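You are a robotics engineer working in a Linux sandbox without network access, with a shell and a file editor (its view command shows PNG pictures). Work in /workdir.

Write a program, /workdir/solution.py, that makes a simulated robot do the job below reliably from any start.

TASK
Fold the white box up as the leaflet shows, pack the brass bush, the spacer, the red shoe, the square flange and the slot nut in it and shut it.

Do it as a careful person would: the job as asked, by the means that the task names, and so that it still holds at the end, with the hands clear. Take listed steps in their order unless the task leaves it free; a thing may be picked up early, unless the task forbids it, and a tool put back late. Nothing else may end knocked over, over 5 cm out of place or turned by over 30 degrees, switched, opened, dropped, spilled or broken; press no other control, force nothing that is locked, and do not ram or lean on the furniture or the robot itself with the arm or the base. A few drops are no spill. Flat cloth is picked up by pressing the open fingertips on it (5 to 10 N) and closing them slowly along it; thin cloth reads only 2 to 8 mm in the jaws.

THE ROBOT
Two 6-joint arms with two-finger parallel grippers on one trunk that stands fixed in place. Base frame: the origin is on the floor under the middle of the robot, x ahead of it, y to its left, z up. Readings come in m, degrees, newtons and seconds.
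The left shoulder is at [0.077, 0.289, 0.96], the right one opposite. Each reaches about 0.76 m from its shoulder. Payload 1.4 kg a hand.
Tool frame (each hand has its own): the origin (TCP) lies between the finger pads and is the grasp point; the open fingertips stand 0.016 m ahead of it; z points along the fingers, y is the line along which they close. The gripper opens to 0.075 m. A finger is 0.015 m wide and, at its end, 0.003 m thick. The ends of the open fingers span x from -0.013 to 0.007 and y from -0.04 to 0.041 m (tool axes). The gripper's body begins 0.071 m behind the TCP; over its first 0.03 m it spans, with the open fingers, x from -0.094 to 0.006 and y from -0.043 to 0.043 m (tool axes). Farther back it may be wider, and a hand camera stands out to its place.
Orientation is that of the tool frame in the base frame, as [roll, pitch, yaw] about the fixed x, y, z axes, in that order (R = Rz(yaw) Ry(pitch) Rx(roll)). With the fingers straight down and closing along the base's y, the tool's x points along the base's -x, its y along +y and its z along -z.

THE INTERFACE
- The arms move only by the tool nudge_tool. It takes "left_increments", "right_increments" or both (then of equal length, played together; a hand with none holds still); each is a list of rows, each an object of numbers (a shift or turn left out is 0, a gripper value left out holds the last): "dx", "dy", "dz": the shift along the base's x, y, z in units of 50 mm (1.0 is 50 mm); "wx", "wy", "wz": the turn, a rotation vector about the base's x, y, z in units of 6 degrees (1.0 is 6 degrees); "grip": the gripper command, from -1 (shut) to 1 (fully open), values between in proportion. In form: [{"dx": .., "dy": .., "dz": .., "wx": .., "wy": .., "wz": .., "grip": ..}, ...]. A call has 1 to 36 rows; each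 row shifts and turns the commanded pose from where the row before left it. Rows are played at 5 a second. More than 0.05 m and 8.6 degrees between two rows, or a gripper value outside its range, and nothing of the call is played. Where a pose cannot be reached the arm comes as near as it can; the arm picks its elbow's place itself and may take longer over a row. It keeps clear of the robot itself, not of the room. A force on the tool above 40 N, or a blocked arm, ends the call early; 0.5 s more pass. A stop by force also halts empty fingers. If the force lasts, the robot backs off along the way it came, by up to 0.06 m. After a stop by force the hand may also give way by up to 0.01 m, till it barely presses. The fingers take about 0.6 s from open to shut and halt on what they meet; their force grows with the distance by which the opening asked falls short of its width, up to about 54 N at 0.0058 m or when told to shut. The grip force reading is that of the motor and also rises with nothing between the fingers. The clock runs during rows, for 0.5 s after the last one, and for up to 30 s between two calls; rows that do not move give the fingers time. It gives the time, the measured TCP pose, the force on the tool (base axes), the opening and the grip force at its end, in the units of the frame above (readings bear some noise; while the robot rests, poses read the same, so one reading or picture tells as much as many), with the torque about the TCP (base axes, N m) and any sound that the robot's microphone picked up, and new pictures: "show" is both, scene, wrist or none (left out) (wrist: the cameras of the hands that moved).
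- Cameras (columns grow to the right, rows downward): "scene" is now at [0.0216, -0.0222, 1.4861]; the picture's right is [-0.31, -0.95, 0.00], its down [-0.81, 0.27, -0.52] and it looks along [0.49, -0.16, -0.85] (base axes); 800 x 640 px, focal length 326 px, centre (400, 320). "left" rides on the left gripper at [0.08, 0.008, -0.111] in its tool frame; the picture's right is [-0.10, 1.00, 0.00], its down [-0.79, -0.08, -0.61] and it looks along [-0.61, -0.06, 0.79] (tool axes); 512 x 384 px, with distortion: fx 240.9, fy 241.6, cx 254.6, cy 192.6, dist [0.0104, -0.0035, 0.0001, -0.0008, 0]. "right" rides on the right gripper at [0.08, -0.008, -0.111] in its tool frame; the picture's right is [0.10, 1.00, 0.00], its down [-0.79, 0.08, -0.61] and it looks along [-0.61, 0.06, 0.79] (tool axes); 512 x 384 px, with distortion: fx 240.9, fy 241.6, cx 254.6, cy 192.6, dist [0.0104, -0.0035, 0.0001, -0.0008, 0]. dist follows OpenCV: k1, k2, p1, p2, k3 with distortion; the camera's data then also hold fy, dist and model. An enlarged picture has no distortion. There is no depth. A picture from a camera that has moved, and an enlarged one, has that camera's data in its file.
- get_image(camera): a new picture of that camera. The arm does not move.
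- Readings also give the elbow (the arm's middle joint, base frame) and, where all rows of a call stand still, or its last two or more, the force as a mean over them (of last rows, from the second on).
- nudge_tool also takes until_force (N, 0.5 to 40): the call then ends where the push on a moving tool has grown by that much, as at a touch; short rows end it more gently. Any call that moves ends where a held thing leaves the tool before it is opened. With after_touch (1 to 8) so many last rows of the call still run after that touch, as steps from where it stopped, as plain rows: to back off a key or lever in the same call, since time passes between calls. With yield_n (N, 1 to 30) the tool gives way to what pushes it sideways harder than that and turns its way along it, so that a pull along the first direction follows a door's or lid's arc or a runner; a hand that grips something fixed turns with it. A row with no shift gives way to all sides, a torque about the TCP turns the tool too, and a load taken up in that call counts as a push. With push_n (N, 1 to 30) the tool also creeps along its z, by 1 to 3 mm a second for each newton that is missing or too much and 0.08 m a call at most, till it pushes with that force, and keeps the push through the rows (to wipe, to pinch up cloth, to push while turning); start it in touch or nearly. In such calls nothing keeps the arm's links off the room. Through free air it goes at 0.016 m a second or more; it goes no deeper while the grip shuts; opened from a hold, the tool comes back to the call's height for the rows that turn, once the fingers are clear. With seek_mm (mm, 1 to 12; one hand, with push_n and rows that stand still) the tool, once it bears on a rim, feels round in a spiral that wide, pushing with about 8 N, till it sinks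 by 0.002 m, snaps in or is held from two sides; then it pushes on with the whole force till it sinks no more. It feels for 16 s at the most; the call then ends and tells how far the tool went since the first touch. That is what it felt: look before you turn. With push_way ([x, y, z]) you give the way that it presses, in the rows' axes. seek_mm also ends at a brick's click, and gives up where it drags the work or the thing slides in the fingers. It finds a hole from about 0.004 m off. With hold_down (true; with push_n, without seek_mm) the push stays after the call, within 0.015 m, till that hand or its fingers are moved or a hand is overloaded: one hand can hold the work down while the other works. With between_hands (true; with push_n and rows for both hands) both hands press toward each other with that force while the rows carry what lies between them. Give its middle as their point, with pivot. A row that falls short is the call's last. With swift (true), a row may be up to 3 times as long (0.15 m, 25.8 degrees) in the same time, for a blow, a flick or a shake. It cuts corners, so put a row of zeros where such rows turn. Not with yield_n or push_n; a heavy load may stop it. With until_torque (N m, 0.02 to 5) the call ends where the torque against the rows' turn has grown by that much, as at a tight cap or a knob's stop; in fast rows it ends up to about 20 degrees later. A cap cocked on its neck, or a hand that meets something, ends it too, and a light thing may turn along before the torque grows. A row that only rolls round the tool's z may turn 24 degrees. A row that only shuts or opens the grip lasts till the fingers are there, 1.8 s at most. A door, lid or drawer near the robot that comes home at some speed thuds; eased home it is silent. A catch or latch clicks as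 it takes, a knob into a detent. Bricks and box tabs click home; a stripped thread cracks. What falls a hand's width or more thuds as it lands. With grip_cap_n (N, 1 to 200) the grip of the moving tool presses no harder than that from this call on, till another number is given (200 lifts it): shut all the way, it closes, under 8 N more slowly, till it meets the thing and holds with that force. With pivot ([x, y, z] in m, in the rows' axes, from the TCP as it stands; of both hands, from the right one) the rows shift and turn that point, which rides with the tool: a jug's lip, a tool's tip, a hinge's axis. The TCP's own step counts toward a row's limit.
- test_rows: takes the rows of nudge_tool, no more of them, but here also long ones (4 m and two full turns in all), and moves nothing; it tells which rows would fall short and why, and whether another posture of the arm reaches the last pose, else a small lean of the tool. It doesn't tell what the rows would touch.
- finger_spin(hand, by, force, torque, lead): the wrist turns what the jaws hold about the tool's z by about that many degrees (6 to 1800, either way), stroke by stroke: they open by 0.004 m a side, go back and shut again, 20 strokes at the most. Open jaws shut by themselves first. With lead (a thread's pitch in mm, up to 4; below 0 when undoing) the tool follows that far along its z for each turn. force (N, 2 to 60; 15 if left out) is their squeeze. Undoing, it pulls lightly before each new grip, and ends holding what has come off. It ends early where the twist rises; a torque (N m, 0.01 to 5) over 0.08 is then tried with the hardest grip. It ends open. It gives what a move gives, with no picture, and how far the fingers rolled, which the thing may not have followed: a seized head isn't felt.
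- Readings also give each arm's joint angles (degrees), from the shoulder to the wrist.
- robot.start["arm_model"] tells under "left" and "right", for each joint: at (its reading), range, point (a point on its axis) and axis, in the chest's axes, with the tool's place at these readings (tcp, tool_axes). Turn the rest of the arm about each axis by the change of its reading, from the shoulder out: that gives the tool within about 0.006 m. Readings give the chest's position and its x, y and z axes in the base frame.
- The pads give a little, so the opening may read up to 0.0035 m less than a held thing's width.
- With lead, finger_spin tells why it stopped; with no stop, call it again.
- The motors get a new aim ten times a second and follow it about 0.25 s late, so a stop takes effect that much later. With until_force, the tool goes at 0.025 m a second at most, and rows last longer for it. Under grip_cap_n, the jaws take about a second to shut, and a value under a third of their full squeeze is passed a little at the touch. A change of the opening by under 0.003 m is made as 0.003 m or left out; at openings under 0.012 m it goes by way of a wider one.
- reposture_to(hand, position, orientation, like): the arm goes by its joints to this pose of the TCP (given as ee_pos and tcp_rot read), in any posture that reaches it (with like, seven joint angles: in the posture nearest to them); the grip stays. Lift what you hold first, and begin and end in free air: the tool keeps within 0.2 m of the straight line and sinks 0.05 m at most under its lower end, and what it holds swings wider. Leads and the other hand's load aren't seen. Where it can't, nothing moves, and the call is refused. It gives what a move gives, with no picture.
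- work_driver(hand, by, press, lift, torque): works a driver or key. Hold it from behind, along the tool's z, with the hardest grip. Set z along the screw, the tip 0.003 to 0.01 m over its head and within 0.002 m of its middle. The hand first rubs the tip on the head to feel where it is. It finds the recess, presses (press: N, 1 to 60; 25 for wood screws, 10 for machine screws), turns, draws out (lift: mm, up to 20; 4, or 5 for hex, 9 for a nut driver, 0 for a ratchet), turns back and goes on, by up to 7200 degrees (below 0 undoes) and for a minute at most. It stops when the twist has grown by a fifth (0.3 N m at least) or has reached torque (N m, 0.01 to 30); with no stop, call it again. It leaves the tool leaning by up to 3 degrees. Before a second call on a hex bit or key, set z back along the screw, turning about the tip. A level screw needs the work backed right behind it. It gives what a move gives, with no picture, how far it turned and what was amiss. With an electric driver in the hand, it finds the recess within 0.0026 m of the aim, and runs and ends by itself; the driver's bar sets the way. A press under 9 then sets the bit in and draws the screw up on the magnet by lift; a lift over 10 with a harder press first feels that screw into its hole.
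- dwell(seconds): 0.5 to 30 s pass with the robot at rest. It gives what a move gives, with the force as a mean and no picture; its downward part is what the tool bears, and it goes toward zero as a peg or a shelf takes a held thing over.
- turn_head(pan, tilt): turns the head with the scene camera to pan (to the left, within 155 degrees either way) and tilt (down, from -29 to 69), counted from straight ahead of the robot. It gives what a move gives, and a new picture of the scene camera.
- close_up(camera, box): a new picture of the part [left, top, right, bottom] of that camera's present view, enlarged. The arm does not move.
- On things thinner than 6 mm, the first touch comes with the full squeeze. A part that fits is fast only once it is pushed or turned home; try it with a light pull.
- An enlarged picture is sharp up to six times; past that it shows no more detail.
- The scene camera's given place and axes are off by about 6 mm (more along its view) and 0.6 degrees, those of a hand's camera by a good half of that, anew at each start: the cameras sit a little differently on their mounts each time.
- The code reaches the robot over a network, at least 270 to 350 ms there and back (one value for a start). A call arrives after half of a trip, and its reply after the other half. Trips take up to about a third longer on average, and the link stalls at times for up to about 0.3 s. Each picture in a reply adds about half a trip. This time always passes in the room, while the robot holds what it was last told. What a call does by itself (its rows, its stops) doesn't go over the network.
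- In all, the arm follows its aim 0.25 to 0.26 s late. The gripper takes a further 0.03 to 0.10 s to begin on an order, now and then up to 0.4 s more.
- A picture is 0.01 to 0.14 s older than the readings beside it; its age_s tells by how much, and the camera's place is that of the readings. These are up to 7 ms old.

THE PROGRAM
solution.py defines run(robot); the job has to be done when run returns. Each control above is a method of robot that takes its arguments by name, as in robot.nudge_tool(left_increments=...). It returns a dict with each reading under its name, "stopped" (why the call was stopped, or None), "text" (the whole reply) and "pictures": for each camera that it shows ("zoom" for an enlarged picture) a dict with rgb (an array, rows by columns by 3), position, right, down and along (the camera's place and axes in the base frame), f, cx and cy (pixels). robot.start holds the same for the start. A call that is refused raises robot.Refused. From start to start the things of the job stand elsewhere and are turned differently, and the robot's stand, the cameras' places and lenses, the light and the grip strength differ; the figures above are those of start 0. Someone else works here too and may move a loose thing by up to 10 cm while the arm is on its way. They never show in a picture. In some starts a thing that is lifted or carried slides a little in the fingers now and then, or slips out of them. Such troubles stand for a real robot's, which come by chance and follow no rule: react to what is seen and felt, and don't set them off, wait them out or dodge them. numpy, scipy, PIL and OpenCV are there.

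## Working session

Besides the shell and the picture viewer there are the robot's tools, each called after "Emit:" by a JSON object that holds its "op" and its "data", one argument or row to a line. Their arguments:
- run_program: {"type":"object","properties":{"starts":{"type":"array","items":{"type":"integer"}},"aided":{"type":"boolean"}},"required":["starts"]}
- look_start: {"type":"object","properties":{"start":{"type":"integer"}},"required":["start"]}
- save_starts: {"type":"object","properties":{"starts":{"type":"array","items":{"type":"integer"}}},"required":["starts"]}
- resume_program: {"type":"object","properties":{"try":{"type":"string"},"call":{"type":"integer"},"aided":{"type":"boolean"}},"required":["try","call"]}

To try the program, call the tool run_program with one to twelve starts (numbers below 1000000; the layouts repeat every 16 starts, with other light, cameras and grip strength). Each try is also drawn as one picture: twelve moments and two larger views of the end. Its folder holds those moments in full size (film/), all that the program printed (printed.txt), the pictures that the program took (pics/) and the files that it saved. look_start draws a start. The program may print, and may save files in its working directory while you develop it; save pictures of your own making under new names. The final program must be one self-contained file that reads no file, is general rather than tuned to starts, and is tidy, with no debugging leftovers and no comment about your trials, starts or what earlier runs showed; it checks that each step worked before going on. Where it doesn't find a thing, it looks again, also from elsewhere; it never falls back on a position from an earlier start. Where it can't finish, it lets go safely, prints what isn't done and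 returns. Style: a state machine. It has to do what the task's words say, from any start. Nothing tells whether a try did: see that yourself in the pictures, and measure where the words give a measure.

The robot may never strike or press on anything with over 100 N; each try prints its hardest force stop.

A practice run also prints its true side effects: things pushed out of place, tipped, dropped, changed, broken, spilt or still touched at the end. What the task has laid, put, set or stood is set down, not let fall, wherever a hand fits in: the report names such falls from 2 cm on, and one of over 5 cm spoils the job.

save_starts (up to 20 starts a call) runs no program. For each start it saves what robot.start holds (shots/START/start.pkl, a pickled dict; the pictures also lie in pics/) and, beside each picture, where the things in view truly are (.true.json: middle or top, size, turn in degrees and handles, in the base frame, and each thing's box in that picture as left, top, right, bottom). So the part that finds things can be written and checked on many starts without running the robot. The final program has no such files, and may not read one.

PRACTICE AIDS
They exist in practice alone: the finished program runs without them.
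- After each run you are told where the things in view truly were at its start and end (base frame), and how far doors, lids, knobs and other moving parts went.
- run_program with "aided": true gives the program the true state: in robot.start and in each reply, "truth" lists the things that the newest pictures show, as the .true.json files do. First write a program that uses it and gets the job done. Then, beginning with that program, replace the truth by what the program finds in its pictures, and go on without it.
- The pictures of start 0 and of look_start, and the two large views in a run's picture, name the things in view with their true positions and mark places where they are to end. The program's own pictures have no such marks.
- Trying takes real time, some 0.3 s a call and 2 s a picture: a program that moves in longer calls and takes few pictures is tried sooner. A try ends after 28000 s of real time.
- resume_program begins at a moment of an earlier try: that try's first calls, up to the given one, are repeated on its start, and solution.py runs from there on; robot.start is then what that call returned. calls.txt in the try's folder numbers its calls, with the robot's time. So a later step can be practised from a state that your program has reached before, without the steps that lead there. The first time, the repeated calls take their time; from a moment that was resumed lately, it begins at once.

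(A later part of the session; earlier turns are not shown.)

```bash
cd /workdir/dev; wc -l src/*; cat src/e_job.py
```

```text
  279 src/a_base.py
  199 src/b_box.py
  220 src/c_vision.py
  187 src/d_cell.py
  126 src/d_eyes.py
  437 src/e_job.py
  343 src/f_job.py
 1791 total


# ------------------------------------------------------------------------------------------ skills

class Hands(Eyes):
    """What the hands can do to the box and the parts."""

    def __init__(self, robot):
        super().__init__(robot)
        self.carried = self.goal = None
        self.measured = self.latched = self.erected = self.filled = self.pressed = False
        self.unsettled = set()  # parts that were lifted and not set down by hand
        self.tries = Counter()  # tries at each part since it was last set down
        self.weak = 0  # weak pinches at the flap in hand

    def off_place(self, slack):
        x, y, _ = self.box.origin - self.goal.origin
        return max(-x / 0.008, x / 0.015, abs(y) / 0.015, abs(self.box.yaw - self.goal.yaw) / 4) > slack

    def posture(self, arm, options, needs):
        """The first of the options for which the arm easily reaches all ways that needs(option) gives."""
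        margins = []
        for option in options:
            margins.append(arm.margin(needs(option)))
            if margins[-1] > 12:
                return option
        if max(margins) < 0:
            raise Setback(f"the {arm.name} arm cannot reach the box")
        return options[int(np.argmax(margins))]

    def inward(self, arm, lean):
        """Jaws across the box, fingers leaning from the arm's own end of the box toward its middle."""
        own = Y if arm is self.left else -Y
        return tilt(-own, lean) @ hanging(own)

    def approach(self, arm, way, flap=None):
        """Travels to a way over the box and looks at the box from there."""
        self.travel(arm, way, rest=2, grip_cap_n=200)
        self.locate_by(arm, flap)

    def calibrate(self, arm, spots):
        """Learns the arm's errors from hand camera pictures of the blank, taken at (x, y, z, orientation)."""
        for *point, R in spots:
            way = self.box.way(vec(*point), R, fingertip(R), gap=OPEN)
            if arm.margin([way]) > 3:
                self.travel(arm, way, rest=2)
                self.check_hand(arm)
        self.park(arm)

    def touch(self, arm, way, heights, y=0.0, ground=CARD):
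        """Lowers a fingertip through heights and on to the ground, till the arm bears on it; learns the height there."""
        step = arm.give(way(ground), 7)
        depths = 1.6 * step - 1.5 + np.clip(step, 1.2, 3) * np.arange(6)
        ways = [way(height) for height in (*heights, *np.arange(heights[-1] - 4, ground - depths[0], -4))]
        for depth in depths:
            self.move(arm, [*ways, way(ground - depth)], rest=1)
            ways = []
            if arm.effort()[2] < -10 * arm.vigour:
                return arm.feel(self.table + ground / 1000, y)
        raise Setback(f"the {arm.name} hand does not find the card")

    def hold(self, arm, x, y, push=18):
        """Pins the card to the table with the shut fingers."""
        def way(R, height, push=0):
            return self.box.way(vec(x, y, height), R, fingertip(R), -push * Z, 0)

        options = [tilt(X, ahead) @ self.inward(arm, lean) for lean in (43, 35) for ahead in (0, 12, 24)]
        R = self.posture(arm, options, lambda R: [way(R, 0), way(R, 90)])
        self.approach(arm, way(R, 90))
        deep = CARD - max(arm.give(way(R, CARD), 9), 4)
        self.move(arm, [way(R, height) for height in (15, *np.arange(8, deep, -4), deep, deep)] + [way(R, CARD - 1, push)])
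        if push > 10:
            arm.feel(self.table + CARD / 1000)

    def clamp(self):
        """Holds the box by pinching the front wall with the left hand, one finger standing on the floor."""
        def way(R, height, gap, push=0):
            return self.box.way(vec(0, 78, height), R, fingertip(R), -push * Z, gap)

        arm = self.left
        R = self.posture(arm, [ahead(lean) for lean in (18, 26, 34)], lambda R: [way(R, 0, 0), way(R, 90, 0)])
        self.approach(arm, way(R, 90, 36))
        self.move(arm, [way(R, 35, 36), way(R, 30, 24), way(R, 8, 24), way(R, 6, 0)], rest=4, grip_cap_n=10)
        if not 6 < arm.gap < 14:
            raise Setback("the front wall is not in the jaws")
        self.move(arm, [way(R, 5, 0, 3), way(R, 5, 0, 15)])

    def unclamp(self):
        arm = self.left
        self.move(arm, [Way(arm.aim.p + 0.002 * Z, arm.aim.R, gap) for gap in (0, 0, 24)], rest=3)
        self.move(arm, [Way(arm.aim.p + self.box.R @ step / 1000, arm.aim.R) for step in (vec(0, 2, 56), vec(0, 110, 85))],
                  grip_cap_n=200)

    def drag(self, pivot, shift, spin):
        """Draws the blank along with the right fingertips: by a shift, and by a turn about one of its points."""
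        def way(R, share, height=CARD - 0.3, push=0, pull=0):
            box, soon = (self.box.moved(pivot, part * shift, part * spin) for part in (share, share + 0.01))
            spot = vec(0, -240 if spin else -100, height)
            force = pull * unit(soon.place(spot) - box.place(spot)) @ box.R - push * Z
            return box.way(spot, R, fingertip(R), force, 0)

        arm = self.right
        options = [turn(Z, heading) @ ahead(lean) for lean in (0, 14, 28) for heading in (0, 25, -25)]
        R = self.posture(arm, options, lambda R: [way(R, share, height) for share in (0, 1) for height in (0, 70)])
        self.travel(arm, way(R, 0, 70))
        self.touch(arm, functools.partial(way, R, 0), (15, 8))
        self.move(arm, [way(R, 0, push=15)] + [way(R, share, push=15, pull=8) for share in np.linspace(0, 1, 9)],
                  step=10, rest=2)
        self.move(arm, [way(R, 1, push=15)], rest=1)
        self.box = self.box.moved(pivot, shift, spin)
        self.rise(arm, 70)

    def rocking(self, flap, R, behind, rock, gap, push=17, height=CARD - 0.3, jaws=None, brace=0):
        """The way at which one finger stands behind a crease and the hand is rocked so that the other is lifted."""
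        rocked, foot = tilt(flap.out, rock) @ R, flap.hinge * (1, 1, 0) - behind * flap.out + height * Z
        tip = fingertip(rocked, -np.sign(R[:, 1] @ flap.out) * gap / 2)
        return self.box.way(foot, rocked, tip, -push * Z - brace * flap.out, jaws)

    def curl(self, arm, flap, R, angle):
        """Bends a flap farther with one hand, by one stroke; true if the jaws were felt to hold it to the end.

        One finger stands on the card behind the crease and the other is drawn against the flap. The hand
        rocks on the standing finger, which lifts the flap by its edge. A flap that is steep enough slides
        on the finger, and the closing jaws take it over. A weak pinch tells that the standing finger slides;
        the next stroke then shares the load otherwise between the fingers.
        """
        length, flat = flap.length, angle < 15
        outer, overhangs = np.sign(R[:, 1] @ flap.out), self.box.place(flap.hinge + length * flap.out)[0] < self.edge - 0.005
        rock = min(angle - 55, 12) if angle > 55 else -6 if overhangs else -4
        behind = min(OPEN * cos(rock) - 6 - length * cos(angle), flap.room)
        way = functools.partial(self.rocking, flap, R, behind)
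        most = min(40, 30 + 2 * angle, np.degrees(np.arcsin(min((length - 14) / behind, 1))))
        most = next((rock for rock in np.arange(most, 14, -3) if arm.margin([way(rock, 60), way(rock, 30)]) > 2), 14)
        self.touch(arm, lambda height: way(rock, OPEN, 0, height, OPEN), (length * sin(angle) + 25, 14, 8), -outer * OPEN / 2)
        self.move(arm, [way(rock, OPEN)], rest=1)
        foot, free = (self.box.local(arm.finger(side * OPEN / 2)) for side in (-outer, outer))
        rock, behind = max(rock, np.degrees((free - foot)[2] / OPEN)), (flap.hinge - foot) @ flap.out
        rock += (0.5, 2.5, 4, 1.5)[self.weak % 4 if flat else 0]
        push = 17 + np.clip(arm.give(way(rock, OPEN), 10) - 5, 0, 4)
        way = functools.partial(self.rocking, flap, R, behind, brace=flap.brace, push=push)
        contact, least = length * sin(angle - rock) - behind * sin(rock), max(behind - length + 12, 16)
        touch = min(behind * cos(rock) + length * cos(angle - rock), OPEN)
        held = False
        with contextlib.suppress(Slip):
            self.move(arm, [way(rock, touch)] * 3 + [way(rock, touch, jaws=touch - (7 if angle < 45 else 3))], rest=3,
                      grip_cap_n=11 if flat or angle > 35 and flap.brace > 1 else 8)
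            self.weak += flat and arm.squeeze < 6
            if flat and arm.squeeze < 2.5:
                raise Slip("the fingers slide on the card")
            span = arm.gap - length * cos(angle - rock) if angle < 45 else behind
            rocks = np.linspace(rock, most, 8)[1:]
            lifts = np.minimum((contact + span * sin(rocks)) / length, 1)
            gaps = np.maximum(span * cos(rocks) + length * np.sqrt(1 - lifts ** 2), least)
            stroke = list(zip(rocks, gaps))
            if lifts[-1] > 0.85:
                stroke += [(most, gap) for gap in np.linspace(gaps[-1], least, 5)[1:]]
            stroke = stroke[:1] + [(rock, gap) for rock, gap in stroke[1:] if flap.press
                                   or gap > span * cos(rock) + length * cos(flap.peak - rock)]
            rock, gap = stroke[-1]
            self.move(arm, [way(*step, jaws=step[1] - 6) for step in stroke], rest=1, holding=True)
            held = arm.squeeze > 2.5
            if flap.press and not flap.brace > 1 and behind > 2 - length * cos(flap.peak) and arm.gap < least + 6:
                point = flap.hinge + (length - 12) * (cos(flap.peak) * flap.out + sin(flap.peak) * Z) + CARD / 2 * Z
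                self.move(arm, [self.box.way(point, R, fingertip(R, outer * gap / 2), -flap.press * Z)], rest=2, swing=5)
                self.move(arm, [way(rock, gap, push=10, brace=0)], swing=5)
        way = functools.partial(way, brace=0)
        self.move(arm, [way(rock, opening, push=8, jaws=opening) for opening in np.arange(OPEN, arm.gap - 1, -12)[::-1]]
                  + [way(rock, OPEN, push=0, jaws=OPEN), way(rock / 2, OPEN, push=0, height=length + 10)], grip_cap_n=200)
        return held

    def sweep(self, arm, flap, R, first):
        """Takes a flap whose edge is up over to its peak with one finger: first by its edge, then by its back."""
        out, length, hand = flap.out, flap.length, tilt(flap.out, -8) @ R
        under, start = np.clip(length * sin(first) - 4, 3, 14), max(first - 10, 0)

        def way(angle, push=0, clear=0, height=0):
            along, behind = cos(angle) * out + sin(angle) * Z, sin(angle) * out - cos(angle) * Z
            point = flap.hinge + length * along - under * Z if angle < 90 else (
                flap.hinge + (length - np.interp(angle, (100, 150), (13, 7))) * along)
            against = out if angle < 90 else behind
            point = np.maximum(point + CARD / 2 * behind + clear * against, (-np.inf, -np.inf, -1.5)) + height * Z
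            return self.box.way(point, hand, fingertip(hand, np.sign(R[:, 1] @ out) * OPEN / 2), -push * against, OPEN)

        self.move(arm, [way(start, 0, 6 + first / 8, height) for height in (35, 9, 1.5, 0)])
        self.move(arm, [way(angle, 6 if 35 < angle < 75 else 5) for angle in (start, *np.arange(start, flap.peak, 10))],
                  step=15, rest=1)
        self.move(arm, [way(flap.peak, flap.press)], rest=2)
        self.move(arm, [way(angle, 0, 4) for angle in np.linspace(flap.peak - 10, set_after(flap.peak) - 15, 6)])
        self.rise(arm, 50)

    def knead(self, x, pin, last):
        """Takes the inner wall up by its edge and pushes it over, from close to its crease, till the fingers are at last.

        The left fingers, shut and slanted, work at x, while the right hand pins the card at y = pin.
        Pushed from so close, the lower of the top strip's two creases gives way even if it is the stiffer one.
        """
        def way(base, point, slant, force):
            R = tilt(-Y, slant) @ base
            return self.box.way(flap.hinge + x * X + point, R, fingertip(R, -3), force, 0)

        def by_edge(base, angle, push=0, clear=0, height=0):
            slant, under = np.interp(angle, (10, 45), (22, 45)), np.interp(angle, (0, 40), (3, 8))
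            y, z = flap.length * cos(angle) - under * sin(slant - 15), flap.length * sin(angle) - under
            low = 6 * sin(slant) - CARD / 2
            return way(base, vec(0, y + 2 + clear, max(z, low) + height), slant, -push * (Y + (z < low) * Z))

        def by_back(base, angle, push=0, clear=0):
            along, behind = cos(angle) * Y + sin(angle) * Z, sin(angle) * Y - cos(angle) * Z
            return way(base, np.interp(angle, (50, 145), (16, 19)) * along + CARD / 2 * behind + clear * Y, 45, -push * behind)

        arm, flap = self.left, FLAPS["top"]
        start = np.clip(self.box.slope("top") - 12, 0, 40)
        base = self.posture(arm, [ahead(lean) for lean in (15, 22, 8, 30)],
                            lambda R: [by_edge(R, 0, 0, 8, 70), by_edge(R, 0), by_back(R, last)])
        self.travel(arm, by_edge(base, start, 0, 20, 70))
        self.rise(self.right, 80)
        self.hold(self.right, 0, pin, 20)
        self.approach(arm, by_edge(base, start, 0, 8, 70))
        if start < 8:
            self.touch(arm, lambda height: by_edge(base, 0, 0, 8, height), (35, 14, 8), 3, 0)
        else:
            self.move(arm, [by_edge(base, start, 0, 8, height) for height in (35, 9, 0)])
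        self.move(arm, [by_edge(base, angle, 5) for angle in (start, start, start, *np.arange(start, 46, 7))], step=15)
        self.move(arm, [by_back(base, angle, np.interp(angle, (35, 60), (5, 12))) for angle in np.linspace(35, last, last // 9)],
                  step=10, rest=2)
        self.move(arm, [by_back(base, angle, 0, 2) for angle in np.linspace(last - 10, 30, 6)] + [by_back(base, 30, 0, 22)])
        self.rise(arm, 55)

    def bend(self, arm, name, stroke, options, done, once=False):
        """Works on a flap, stroke by stroke, until done() holds or, with once, until one stroke has held.

        The hand's view cannot call off the first stroke.
        """
        def way(R, rock, height):
            return self.box.way(flap.hinge + height * Z, tilt(flap.out, rock) @ R, fingertip(R), gap=OPEN)

        flap = FLAPS[name]
        R = self.posture(arm, options, lambda R: [way(R, -8, 0), way(R, 26, 15)])
        due, held, self.weak = not done(), False, 0
        for _ in range(9):
            self.approach(arm, arm.above(way(R, 0, 0), 75), name)
            if self.off_place(3):
                raise Setback("the box has left its place")
            if done() and not due or once and held:
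                return
            due, held = False, stroke(arm, flap, R, self.box.slope(name))
        raise Setback(f"the {name} does not stay bent")

    def is_set(self, name, slack=0):
        """Whether a flap keeps the angle that it needs; of a side, the ears must have given way as well."""
        ears = [abs(self.box.angles[f"{name} {end} ear"]) for end in ("front", "back") if name in SIDES]
        return self.box.slope(name) > FLAPS[name].enough - slack and (not ears or max(ears) > 27 - slack)

    def fold_ear(self, arm, side, end, peak):
        """Takes an ear round, first with the outer finger, then with the inner one, and pinches it against its side."""
        name, lean = f"{side} {end} ear", self.box.angles[side]
        outward, hinge, flat = PANELS[side].out, PANELS[name].hinge, PANELS[name].out
        root = hinge + 16 * (cos(lean) * outward + sin(lean) * Z)
        inward = cos(lean) * Z - sin(lean) * outward

        def way(R, angle, finger, clear=0, height=0, radius=37):
            along, behind = cos(angle) * flat + sin(angle) * inward, sin(angle) * flat - cos(angle) * inward
            point, gap = root + radius * along + (clear + 3 + 4 * sin(angle)) * behind, 50 if finger > 0 else 70
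            point[2] = root[2] + height
            return self.box.way(point, R, fingertip(R, finger * np.sign(R[:, 1] @ outward) * gap / 2), gap=gap)

        def pinch(R, gap):
            return self.box.way(root - 34 * flat - max(gap - 6, 0) / 2 * outward, R, fingertip(R), gap=gap)

        def upright(R, height, away=0):
            point = height * Z + (85 + away) * outward + 45 * flat
            return self.box.way(point, R, fingertip(R, np.sign(R[:, 1] @ outward) * 35), gap=70)

        first = self.box.angles[name]
        options = [tilt(-outward, tip) @ self.inward(arm, lean) for tip in (6, 0, -6) for lean in (40, 30, 45)]
        R = self.posture(arm, options, lambda R: [way(R, first, 1, 18, 65), way(R, first, 1, 18), pinch(R, 0),
                                                  way(R, 15, -1, radius=70), way(R, 140, -1), way(R, 90, -1, 10, 65)])
        self.approach(arm, way(R, first, 1, 18, 65))
        self.move(arm, [way(R, first, 1, 18)] * 2 + [way(R, angle, 1) for angle in np.linspace(first, 105, 9)]
                  + [way(R, 70, 1), way(R, 20, 1, radius=70)], step=15)
        self.move(arm, [way(R, 15, -1, radius=70)] + [way(R, angle, -1) for angle in range(35, 141, 15)], step=15)
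        self.move(arm, [pinch(R, CARD + 40 * np.tan(np.radians(180 - peak)))], rest=4)
        self.move(arm, [way(R, angle, -1) for angle in (140, 130, 115, 95, 75)])
        self.rise(arm, 55)
        if not self.latched:
            self.move(arm, [upright(R, 71, 25), upright(R, 36, 25), upright(R, 36), upright(R, 36), upright(R, 36, 25)])
            self.rise(arm, 45)
        self.expect(**{name: set_after(peak)})

    def lift_lid(self):
        """Lifts the lid by its far wing, so that a finger can get under it."""
        def way(R, angle, gap, height=0):
            along, up = sin(angle) * Z - cos(angle) * Y, cos(angle) * Z + sin(angle) * Y
            return self.box.way(PANELS["back"].hinge + 79 * X + 150 * along + 22 * up + height * Z, R, vec(0, 0, 8), gap=gap)

        arm, first = self.right, self.box.angles["back"]
        options = [tilt(X, tip) @ self.inward(arm, lean) for tip in (5, 10) for lean in (10, 0, 20)]
        R = self.posture(arm, options, lambda R: [way(R, 0, 30), way(R, 0, 30, 70), way(R, 65, 30), way(R, 65, 30, 50)])
        self.approach(arm, way(R, first, 30, 70))
        self.move(arm, [way(R, first, 30)] * 2 + [way(R, first, 0)], rest=5, grip_cap_n=8)
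        self.move(arm, [way(R, angle, None) for angle in np.arange(first + 5, 70, 6)], step=15, rest=1)
        self.move(arm, [way(R, angle, None) for angle in range(60, 30, -6)] + [way(R, 32, 30)] * 3, step=15, grip_cap_n=200)
        self.rise(arm, 90)
        self.park(arm)
        self.expect(back=18, lid=6)
        self.locate()

    def on_lid(self, R, swing, reach, gap=0, push=0, away=0, backing=0):
        """The way at which the right hand's front finger pushes the lid, which has swung up this far with the back."""
        along, behind, back = turn(-X, swing) @ -Y, turn(-X, swing) @ -Z, min(swing, 90)
        edge = PANELS["back"].hinge + WALL * (sin(back) * Z - cos(back) * Y) + LID * along + 2 * behind
        point = edge - (LID - reach) * turn(-X, max(swing, 73)) @ -Y - away * Y
        point[2] = max(point[2], 8)
        way = self.box.way(point, R, fingertip(R, gap / 2 + 2), -push * behind, gap)
        return way._replace(load=way.load + self.box.way(point, R, fingertip(R, -gap / 2), backing * Y).load)

    def stand_lid(self, R):
        """Gets the right fingers under the edge of the lifted lid and pushes it a little past upright."""
        rest = min(self.box.slope("back"), 140)
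        start = self.on_lid(R, rest, 118, away=30)
        arc = [self.on_lid(R, swing, 118, push=int(swing > 90)) for swing in np.arange(rest, 101, 6)]
        self.travel(self.right, self.right.above(start, 70))
        self.move(self.right, [start, *arc], step=15, rest=1)

    def route(self, name, targets, fits):
        """An arm and a grip that can take a part to the first possible of the targets, or None.

        A target is a place and the headings that the hand may have there; fits(spot) tells where the part may stand.
        Square grips that leave the joints room come first; after repeated failures other grips take their turn.
        """
        part, spot, edges = PARTS[name], self.parts[name], self.box.edges()
        others = np.vstack([self.box.place(edges[edges[:, 2] > 8]), vec(self.edge, self.line, self.table) + NEIGHBOURS,
                            *(crown(other, at) for other, at in self.parts.items() if other != name)])

        def best(arm, place, headings, lean, gap, room):
            """The heading that leaves the hand and the joints the most room, and how many degrees the joints have."""
            options = [(0, 0, None)]
            for heading in headings:
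                way = grip(place, heading, lean, min(gap, OPEN))
                spare = min(clearance(way, others) - room, 8)
                margin = arm.margin([way, arm.above(way, 70)]) if spare > 0 and arm.margin([way]) > 3 else 0
                if margin > 3:
                    options.append((min(spare, margin - 3), margin, heading))
            return max(options)[:0:-1]

        takings = []
        for lean, across, arm in itertools.product((21, 28, 35, 41, 47, 51), (0,) if part.round else (0, 90), self.arms):
            ray = spot.p - arm.points[0]
            radial = np.degrees(np.arctan2(ray[1], ray[0]))
            square = radial + wrap(spot.yaw + across - radial, 180)
            choices = [radial + vec(0, 25, -25, 50, -50, 75, -75)] if part.round else [
                square + vec(0, 180, -180), square + vec(15, -15)]
            for askew, headings in enumerate(choices):
                heading, margin = best(arm, spot.p, headings, lean, part.span(across) + 22, 2)
                if margin:
                    takings.append(((margin < 12) + (lean > 50) + 2 * askew, arm, lean, across, heading))
        takings = deque(sorted(takings, key=lambda taking: taking[0]))
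        takings.rotate(-2 * max(self.tries[name] - 1, 0))
        for (place, headings), (_, arm, lean, across, heading) in itertools.product(targets, takings):
            fitting = [final for final in headings if fits(Spot(place, final - across))]
            final, margin = best(arm, place, fitting, lean, part.span(across) + 8, -1)
            if margin:
                return arm, lean, across, heading, place, final
        return None

    def transfer(self, name, targets, fits):
        """Moves a part to one of the targets; false if none can be reached."""
        route = self.route(name, targets, fits)
        if not route:
            return False
        arm, lean, across, heading, place, final = route
        part, before = PARTS[name], self.parts[name]
        self.tries[name] += 1
        wide = min(part.span(across) + 22, OPEN)
        self.travel(arm, arm.above(grip(before.p, heading, lean, wide), 70), rest=2, grip_cap_n=200)
        for height in (28, 0):
            spot = self.find_part(name, arm)
            taking = grip(spot.p, heading + (0 if part.round else wrap(spot.yaw - before.yaw, 90)), lean, wide)
            self.move(arm, [arm.above(taking, height + 25), arm.above(taking, height)], step=15, rest=2)
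        self.move(arm, [taking._replace(gap=0)], rest=4)
        if arm.gap < 10:
            raise Setback(f"the {name} is not in the jaws")
        self.carried = arm, taking._replace(gap=None)
        self.unsettled.add(name)
        self.move(arm, [arm.above(self.carried[1], 64)], holding=True)
        laying = grip(place, final, lean, None)
        self.travel(arm, arm.above(laying, 64), holding=True)
        self.set_down(arm, laying)
        self.parts[name] = Spot(place, final - across)
        self.unsettled.remove(name)
        del self.tries[name]
        return True

    def set_down(self, arm, way):
        self.move(arm, [arm.above(way, 30), arm.above(way, -1)], step=15, rest=2, holding=True)
        self.carried = None
        self.move(arm, [arm.aim._replace(gap=arm.gap + 10)], rest=3)
        self.rise(arm, 70)

    def let_go(self):
        """Puts back a part that is still in the jaws, opens the hands and lifts them clear."""
        if self.carried:
            (arm, way), self.carried = self.carried, None
            if arm.gap > 10:
                self.rise(arm, max(1000 * (way.p - arm.aim.p)[2] + 64, 5))
                self.travel(arm, arm.above(way, 64))
                self.set_down(arm, way)
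        for arm in sorted(self.arms, key=lambda arm: -arm.aim.p[2]):
            height = 1000 * (arm.aim.p[2] - self.table)
            if height < 150:
                self.move(arm, [arm.aim._replace(gap=arm.gap + 30 * (arm.gap > 1), load=np.zeros(6))], rest=2, grip_cap_n=200)
                self.rise(arm, max(120 - height, 40))

    def packed(self, name, spot=None, slack=0):
        """Whether a part lies in the box and leaves room for the wings and the tuck."""
        return np.all(np.abs(self.box.local(crown(name, spot or self.parts[name]))[:, :2] + (0, 7)) < vec(75, 70) + slack)

    def roomy(self, name, room):
        """A test of whether a part, at a spot, stays some millimetres clear of the other parts."""
        others = [(crown(other, spot) @ CIRCLE.T).max(0) for other, spot in self.parts.items() if other != name]
        return lambda spot: ((crown(name, spot) @ CIRCLE.T).min(0) - others).max(1).min() > room / 1000

    def lay_in(self, name, reach):
        """Moves a part to the nearest free place within reach (mm) of its own in the box; false if there is none."""
        def fits(spot):
            return self.packed(name, spot, -4) and roomy(spot)

        part, box, roomy = PARTS[name], self.box, self.roomy(name, 3)
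        shifts = sorted(grid((-96, 97), (-96, 97), CARD, 4 if reach < 20 else 8), key=np.linalg.norm)
        places = (box.place((*part.slot, 0) + shift) for shift in shifts if np.linalg.norm(shift) < reach)
        free = (place for place in places if fits(Spot(place, box.yaw)) or fits(Spot(place, box.yaw + 90)))
        headings = box.yaw + (vec(0, 12, -12) if part.round else vec(0)) + vec(0, -90)[:, None] * (reach > 20)
        return self.transfer(name, [(place, np.unique(headings)) for place in itertools.islice(free, 30)], fits)

    def set_aside(self, name, places):
        """Moves a part to the first of the places that has room for it; false if it cannot be done."""
        return self.transfer(name, [(place, (0, -20, 20, -40)) for place in places], self.roomy(name, 8))
```

```bash
cd /workdir/dev; cat src/f_job.py
```

```text
# ------------------------------------------------------------------------------------------ states

class Job(Hands):
    """The states of the job. Each does one step and returns the next state."""

    def survey(self):
        """Finds the blank, the free part of the table and the parts, and picks where to work."""
        for arm in self.arms:
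            self.park(arm)
        self.find_blank()
        self.find_line()
        self.goal = Box(np.clip(0.41, self.edge + 0.088, self.edge + 0.18), min(-0.11, self.line - 0.26), 2, self.table)
        self.calibrate(self.right, [(x, y, 110, turn(Z, heading) @ ahead(lean)) for x, y, heading, lean in (
            (-60, -120, 0, 0), (-60, -60, 50, 15), (-90, -40, -30, 15))])
        level = self.box.R.T
        self.calibrate(self.left, [(x, y, 120, level @ turn(Z, heading) @ ahead(lean)) for x, y, heading, lean in (
            (-30, 260, -80, 10), (-90, 190, -45, 20), (-20, 180, -70, 35), (-130, 150, -15, 25))])
        return self.inspect

    def inspect(self):
        """Looks at the box and the parts with the arms out of the way, and picks the step that is due."""
        for arm in self.arms:
            self.park(arm)
        self.locate()
        bent = self.box.angles
        swing, self.latched = self.box.slope("back"), self.latched and bent["front"] > 70
        if not self.latched:
            self.find_parts()
            if self.in_the_way():
                return self.make_room
            if self.off_place(1 if bent["far"] < 25 else 1.6):
                return self.place_blank
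            steps = ((self.measured, self.measure),
                     (all(self.is_set(side, 6) for side in SIDES), self.fold_sides),
                     (min(bent["far front ear"], bent["near front ear"]) > 65, self.fold_front_ears),
                     (self.is_set("top"), self.crease_top),
                     (bent["front"] > 7, self.raise_front),
                     (False, self.roll_front))
        elif swing < 15:
            steps = ((not self.off_place(1.6), self.place_blank),
                     (min(bent["far back ear"], bent["near back ear"]) > 76, self.fold_back_ears),
                     (all(self.is_set(name, 3) for name in LID_FLAPS), self.fold_lid_flaps),
                     (False, self.raise_back))
        else:
            steps = ((self.erected, self.raise_back),
                     (self.filled and swing > 60, self.pack),
                     (swing > 166 and min(bent[name] for name in LID_FLAPS) > 65, self.shut),
                     (self.pressed and swing > 174, self.press_lid))
        return next((state for done, state in steps if not done), None)

    def in_the_way(self):
        """The parts that stand where the blank or the hands will be; none is in the way in the far left corner."""
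        places = {name: 1000 * (spot.p - self.goal.origin) for name, spot in self.parts.items()}
        return sorted((name for name, (x, y, _) in places.items() if y < (140 if x > 200 else 232)),
                      key=lambda name: -places[name][1])

    def make_room(self):
        """Sets a part aside that stands where the blank is to be folded."""
        rows = np.arange(self.goal.origin[1] + 0.245, self.line - 0.01, 0.075)[:2]
        places = [vec(x, y, self.table) for y in rows for x in self.edge + 0.036 + 0.012 * np.arange(26)]
        places.sort(key=lambda place: abs(place[0] - 0.42) + place[1])
        if not any(self.set_aside(name, places) for name in self.in_the_way()):
            raise Setback(f"no hand can move the {self.in_the_way()[0]} aside")
        return self.inspect

    def place_blank(self):
        """Drags the blank to where both arms reach it, or turns it there about a pinned point."""
        pivot = vec(0, 60 if self.box.angles["front"] < 45 else 15, 0)
        shift, spin = self.goal.place(pivot) - self.box.place(pivot), self.goal.yaw - self.box.yaw
        if np.linalg.norm(shift) > 0.02 or abs(spin) < 3:
            self.drag(pivot, shift, 0)
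        else:
            self.hold(self.left, *pivot[:2], 4)
            self.drag(pivot, 0 * shift, spin)
            self.rise(self.left, 80)
        return self.inspect

    def measure(self):
        """Learns the errors of both arms in the postures in which they will work."""
        right, left = (functools.partial(self.inward, arm) for arm in (self.right, self.left))
        self.calibrate(self.right, [
            (0, -230, 90, right(0)), (-90, -200, 80, tilt(-X, 10) @ right(5)), (-90, -60, 110, right(20)),
            (90, -60, 110, tilt(X, 12) @ right(25)), (0, -270, 90, tilt(Y, 15) @ ahead(15))])
        self.calibrate(self.left, [
            (-40, 140, 110, tilt(-Y, 10) @ ahead(15)), (-90, 130, 100, left(10)), (0, 100, 110, left(25)),
            (90, 110, 110, tilt(X, 20) @ left(25)), (0, 80, 100, tilt(-Y, 35) @ ahead(15)),
            (-60, 40, 100, turn(Z, 40) @ left(25)), (0, 150, 80, ahead(25))])
        self.measured = True
        return self.inspect

    def fold_sides(self):
        """Curls both sides up, then presses them flat, so that they spring back to upright."""
        arm = self.right
        for side in SIDES:
            self.bend(arm, side, self.curl, [self.inward(arm, lean) for lean in (10, 20, 0)],
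                      lambda: self.box.angles[side] > 58)
        self.park(arm)
        self.hold(self.left, 0, 66)
        for side in SIDES:
            self.bend(arm, side, self.sweep, [self.inward(arm, lean) for lean in (28, 20, 38)], lambda: self.is_set(side))
        self.rise(self.left, 80)
        return self.inspect

    def fold_front_ears(self):
        self.hold(self.right, 0, -60)
        for side in SIDES:
            if self.box.angles[side + " front ear"] < 70:
                self.fold_ear(self.left, side, "front", 152)
        self.rise(self.right, 80)
        return self.inspect

    def crease_top(self):
        """Curls the edge of the inner wall off the table, and by it folds the inner wall over onto the front wall."""
        least = min(self.box.slope("top") + 3, 10)
        self.hold(self.right, 0, -66)
        self.bend(self.left, "top", self.curl, [ahead(lean) for lean in (15, 22, 30, 38)],
                  lambda: self.box.slope("top") > least, once=True)
        self.knead(35, 113, 88)
        self.expect(top=30, inner=10)
        self.locate_by(self.left, "top")
        if self.box.slope("top") < 24:
            raise Setback("the inner wall has not come up")
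        self.knead(0, -45, 145)
        self.rise(self.right, 80)
        self.expect(top=68, inner=10)
        return self.inspect

    def raise_front(self):
        """Lifts the front wall by the inner wall, so that a finger can get under it."""
        def way(option, front, gap, clear=0, pull=0):
            base, share = option
            lean = min(self.box.slope("top"), 74) - 90 + share * front
            R = tilt(Y, lean) @ base
            foot = PANELS["front"].hinge + WALL * (cos(front) * Y + sin(front) * Z)
            return self.box.way(foot + (28 + clear) * (cos(lean) * Z - sin(lean) * Y), R, fingertip(R),
                                pull * (cos(front) * Z - sin(front) * Y), gap)

        arm = self.left
        self.hold(self.right, 0, -32)
        options = [(ahead(lean), share) for share in (0.8, 0.6, 0.4) for lean in (18, 26, 34)]
        option = self.posture(arm, options, lambda option: [way(option, 0, 40, 60), way(option, 0, 40), way(option, 48, 40)])
        self.approach(arm, way(option, 0, 40, 60))
        self.move(arm, [way(option, 0, 40), way(option, 0, 0)], rest=4, grip_cap_n=20)
        self.move(arm, [way(option, front, None, pull=2) for front in (10, 20, 30, 40, 48)], rest=2)
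        self.move(arm, [way(option, 35, None), way(option, 22, None)] + [way(option, 22, 40)] * 3
                  + [way(option, 22, 40, 45)], grip_cap_n=200)
        self.rise(arm, 25)
        self.rise(self.right, 80)
        self.expect(front=20)
        return self.inspect

    def roll_front(self):
        """Pushes the front wall up, rolls the inner wall down over the ears and squeezes its tabs into the slots."""
        def way(base, y, height, gap, push=4, slant=45, down=0, jaws=None):
            R = tilt(-Y, slant) @ base
            return self.box.way(vec(0, y, height), R, fingertip(R, gap / 2), -push * Y - down * Z, gap if jaws is None else jaws)

        arm = self.left
        self.hold(self.right, 0, -60)
        base = self.posture(arm, [ahead(lean) for lean in (10, 18, 26, 34)], lambda R: [
            way(R, 130, 3, OPEN), way(R, 81, 38, OPEN), way(R, 83, 5, 10, slant=0), way(R, 83, 80, 30, slant=0)])
        self.approach(arm, way(base, 150, 75, OPEN, 0))
        self.move(arm, [way(base, y, height, OPEN, push) for y, height, push in (
            (146, 12, 0), (143, 1, 0), (127, 1, 1), (118, 5, 4), (110, 16, 4), (102, 26, 4), (92, 32, 4), (81, 35, 4))],
            step=15, rest=2)
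        if self.box.local(arm.finger(OPEN / 2))[1] > 102:
            raise Setback("the front wall has not come up")
        self.move(arm, [way(base, 82, 35, gap, 3) for gap in (66, 58, 50, 43)])
        self.move(arm, [way(base, 83, height, gap, 3, slant, down) for slant, gap, height, down in (
            (33, 39, 31, 1), (20, 36, 26, 3), (10, 33, 22, 6), (0, 30, 17, 10))], swing=5)
        self.move(arm, [way(base, 83, 17, gap, 1, 0, 7) for gap in (26, 26, 25)])
        heard = self.clicks
        for cap in (6, 4, 8):
            self.move(arm, [way(base, 84, 13, 24, 0, 0)] * 2 + [way(base, 83, 14, 10, 0, -2, jaws=0)], rest=4, grip_cap_n=200)
            self.move(arm, [way(base, 83, 11, 10, 0, 0, 8, jaws=0)], rest=5, grip_cap_n=cap)
            if self.clicks > heard:
                break
        else:
            self.move(arm, [way(base, 90, 25, gap, 0, 0) for gap in (24, 50, OPEN, OPEN)], grip_cap_n=200)
            self.rise(arm, 80)
            raise Setback("the tabs have not clicked home")
        self.latched = True
        self.expect(front=90, top=85, inner=94, far=90, near=90, **{side + " front ear": 90 for side in SIDES})
        self.move(arm, [way(base, 90, 25, 24, 0, 0)], grip_cap_n=200)
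        self.rise(arm, 80)
        self.rise(self.right, 80)
        return self.inspect

    def fold_back_ears(self):
        self.clamp()
        for side in SIDES:
            if self.box.angles[side + " back ear"] < 80:
                self.fold_ear(self.right, side, "back", 156)
        self.unclamp()
        return self.inspect

    def fold_lid_flaps(self):
        """Sets the wings so far in that they enter by themselves; the tuck keeps its spring, which holds the lid."""
        name = next(name for name in LID_FLAPS if not self.is_set(name))
        options = [ahead(lean) for lean in (10, 18, 26)] if name == "tuck" else [
            self.inward(self.right, lean) for lean in (0, 10, -10)]
        self.bend(self.right, name, self.curl, options, lambda: self.is_set(name))
        return self.inspect

    def raise_back(self):
        """Stands the back wall up, first by the lid and then from behind. Let go, it springs half way back."""
        arm = self.right
        self.clamp()
        if self.box.slope("back") < 15:
            self.lift_lid()
        R = self.posture(arm, [tilt(Y, 34) @ ahead(lean) for lean in (10, 0, 20, 30)],
                         lambda R: [self.on_lid(R, 20, 118), self.on_lid(R, 89, 118), self.on_lid(R, 90, -10)])
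        self.stand_lid(R)
        self.move(arm, [self.on_lid(R, swing, reach, push=push) for swing, reach, push in (
            (98, 60, 1), (94, 10, 2), (90, -10, 3), (90, -10, 6))], step=15, rest=3)
        self.move(arm, [self.on_lid(R, 90, 10)] + [self.on_lid(R, swing, 118) for swing in range(90, 35, -6)]
                  + [self.on_lid(R, 36, 118, away=30)], step=15)
        self.rise(arm, 70)
        self.unclamp()
        self.erected = True
        self.expect(back=42, lid=4)
        return self.inspect

    def pack(self):
        """Lays one more part in the box. One that no hand can bring to its place is first fetched nearer."""
        def fetch(name):
            return min(np.linalg.norm(self.parts[name].p - place) for place in relay) > 0.02 and self.set_aside(name, relay)

        def astray(name):
            return np.linalg.norm(self.box.local(self.parts[name].p)[:2] - PARTS[name].slot) > 10

        self.find_parts()
        relay = [self.box.place(vec(x, y, 0)) for y in (160, 200) for x in (-20, 30, -50)]
        for name in PARTS:
            if name in self.unsettled or not self.packed(name):
                if self.lay_in(name, 7) or not self.packed(name, slack=12) and fetch(name) or self.lay_in(name, 130):
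                    return self.inspect
        self.filled = all(self.packed(name, slack=9) for name in PARTS)
        if self.filled:
            return self.shut
        if any(self.lay_in(name, 7) for name in filter(self.packed, PARTS) if astray(name)):
            return self.inspect
        raise Setback("no hand can bring the remaining parts into the box")

    def shut(self):
        """Takes the lid over until the wings are in, and holds it there with one right finger, the other behind the box.

        Until the lid is nearly down it is pushed far from its crease, where the box does not slide away.
        """
        arm, rest, self.pressed = self.right, min(self.box.slope("back"), 140), False
        R, flat = self.posture(arm, [[tilt(Y, slant) @ ahead(lean) for slant in (34, 16)] for lean in (10, 0, 20, 30)],
                               lambda option: [self.on_lid(option[0], swing, 118) for swing in (rest, 89, 157)]
                               + [self.on_lid(option[1], 157, 62, OPEN)])
        if rest < 100:
            self.clamp()
        self.stand_lid(R)
        if rest < 100:
            self.unclamp()
        self.move(arm, [self.on_lid(R, swing, 118, push=1) for swing in np.arange(157, max(rest, 100), -5)[::-1]], step=15)
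        self.move(arm, [self.on_lid(flat, 157, 62, gap, 2) for gap in (0, 15, 30, 45, 60, OPEN, OPEN)], step=10, rest=2)
        self.expect(back=90, lid=63, **{side + " back ear": 90 for side in SIDES})
        self.locate()
        self.move(arm, [self.on_lid(R, 155, 66, OPEN, 2)], step=10, swing=4, rest=2)
        self.locate()
        return self.tuck_in

    def tuck_in(self):
        """The left fingers fold the tuck down by its edge and guide it in, while the right hand presses the lid."""
        def guide(R, y, z, push=0):
            return self.box.way(vec(0, y, z), R, fingertip(R, -3), -push * Y, 0)

        def straddle(swing, push, backing):
            return self.on_lid(tilt(Y, 0.8 * (155 - swing)) @ base, swing, 67 + 0.15 * (swing - 155), OPEN, push, 0, backing)

        arm, swing, base = self.left, np.clip(self.box.slope("back"), 146, 160), self.box.R.T @ self.right.aim.R
        crease = PANELS["back"].hinge + WALL * Z + LID * turn(-X, swing) @ -Y
        slopes = np.linspace(swing + self.box.angles["tuck"], 275, 7)
        path = [crease + FLAPS["tuck"].length * turn(-X, slope) @ -Y - 13 * Z for slope in slopes]
        R = self.posture(arm, [tilt(-Y, 25) @ ahead(lean) for lean in (18, 26, 34)],
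                         lambda R: [guide(R, 120, 110), guide(R, 60, 55)])
        self.travel(arm, guide(R, path[0][1] + 25, path[0][2]))
        self.move(arm, [guide(R, y, z, push) for (_, y, z), push in zip(path, np.linspace(0, 3, 7))], step=8, rest=2,
                  along=[straddle(swing + 3, push, push - 1) for push in np.linspace(2, 3.5, 7)])
        self.move(arm, [guide(R, y, z, 3) for y, z in ((58, 64), (61, 60), (64, 59), (69, 59))], step=8, rest=2,
                  along=[straddle(swing, 6, 2.5) for swing in (163, 167, 171, 174)])
        self.move(arm, [guide(R, 78, 60), guide(R, 95, 66)], along=[straddle(174, 4, 1), straddle(175, 4, 0)])
        self.move(self.right, [straddle(180, 5, 0)], rest=3)
        self.rise(self.right, 60)
        self.rise(arm, 60)
        self.expect(back=88, lid=92, tuck=88)
        return self.inspect

    def press_lid(self):
        """Presses the lid down until it is level with the front wall, on which the other finger comes to stand."""
        def way(R, height, push=0):
            return self.box.way(vec(0, 76, height), R, fingertip(R, 15), -push * Z, 30)

        arm, top = self.left, WALL + CARD
        R = self.posture(arm, [tilt(Y, 3) @ ahead(lean) for lean in (18, 26, 34)], lambda R: [way(R, top), way(R, top + 55)])
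        self.travel(arm, way(R, top + 55), grip_cap_n=200)
        self.move(arm, [way(R, top + height) for height in (24, 16, 8, 4, 0, -3)] + [way(R, top - 1, 10)], rest=4)
        self.pressed = self.box.local(arm.finger(15))[2] < top + 6
        self.rise(arm, 55)
        if not self.pressed:
            raise Setback("the lid does not go down")
        self.expect(back=88, lid=92)
        return self.inspect

    def recover(self):
        self.let_go()
        return self.inspect if self.goal else self.survey

    def give_up(self):
        """Lets go, takes the hands clear and tells what is not done."""
        for step in (self.let_go, *(functools.partial(self.park, arm) for arm in self.arms)):
            with contextlib.suppress(*TROUBLES):
                step()
        folding = [] if self.latched else ["folding the box up"]
        packing = [f"packing the {name}" for name in PARTS if folding or not self.packed(name, slack=9)]
        print("Not done:", ", ".join([*folding, *packing, "shutting the box"]))


# What a state may end with and still be tried again: a setback, or a reckoning that an odd picture has upset.
TROUBLES = Setback, ArithmeticError, LookupError, ValueError, cv2.error

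# How often a state may be entered before the job is given up; 8 times if it is not named.
PATIENCE = {"inspect": 100, "recover": 24, "make_room": 16, "pack": 24, "place_blank": 12, "fold_lid_flaps": 12}


def run(robot):
    job, visits = Job(robot), Counter()
    state = job.survey
    while state:
        visits[state.__name__] += 1
        if visits[state.__name__] > PATIENCE.get(state.__name__, 8):
            state = job.give_up
        try:
            state = state()
        except TROUBLES as trouble:
            print(f"{state.__name__}: {trouble}")
            state = job.recover
```

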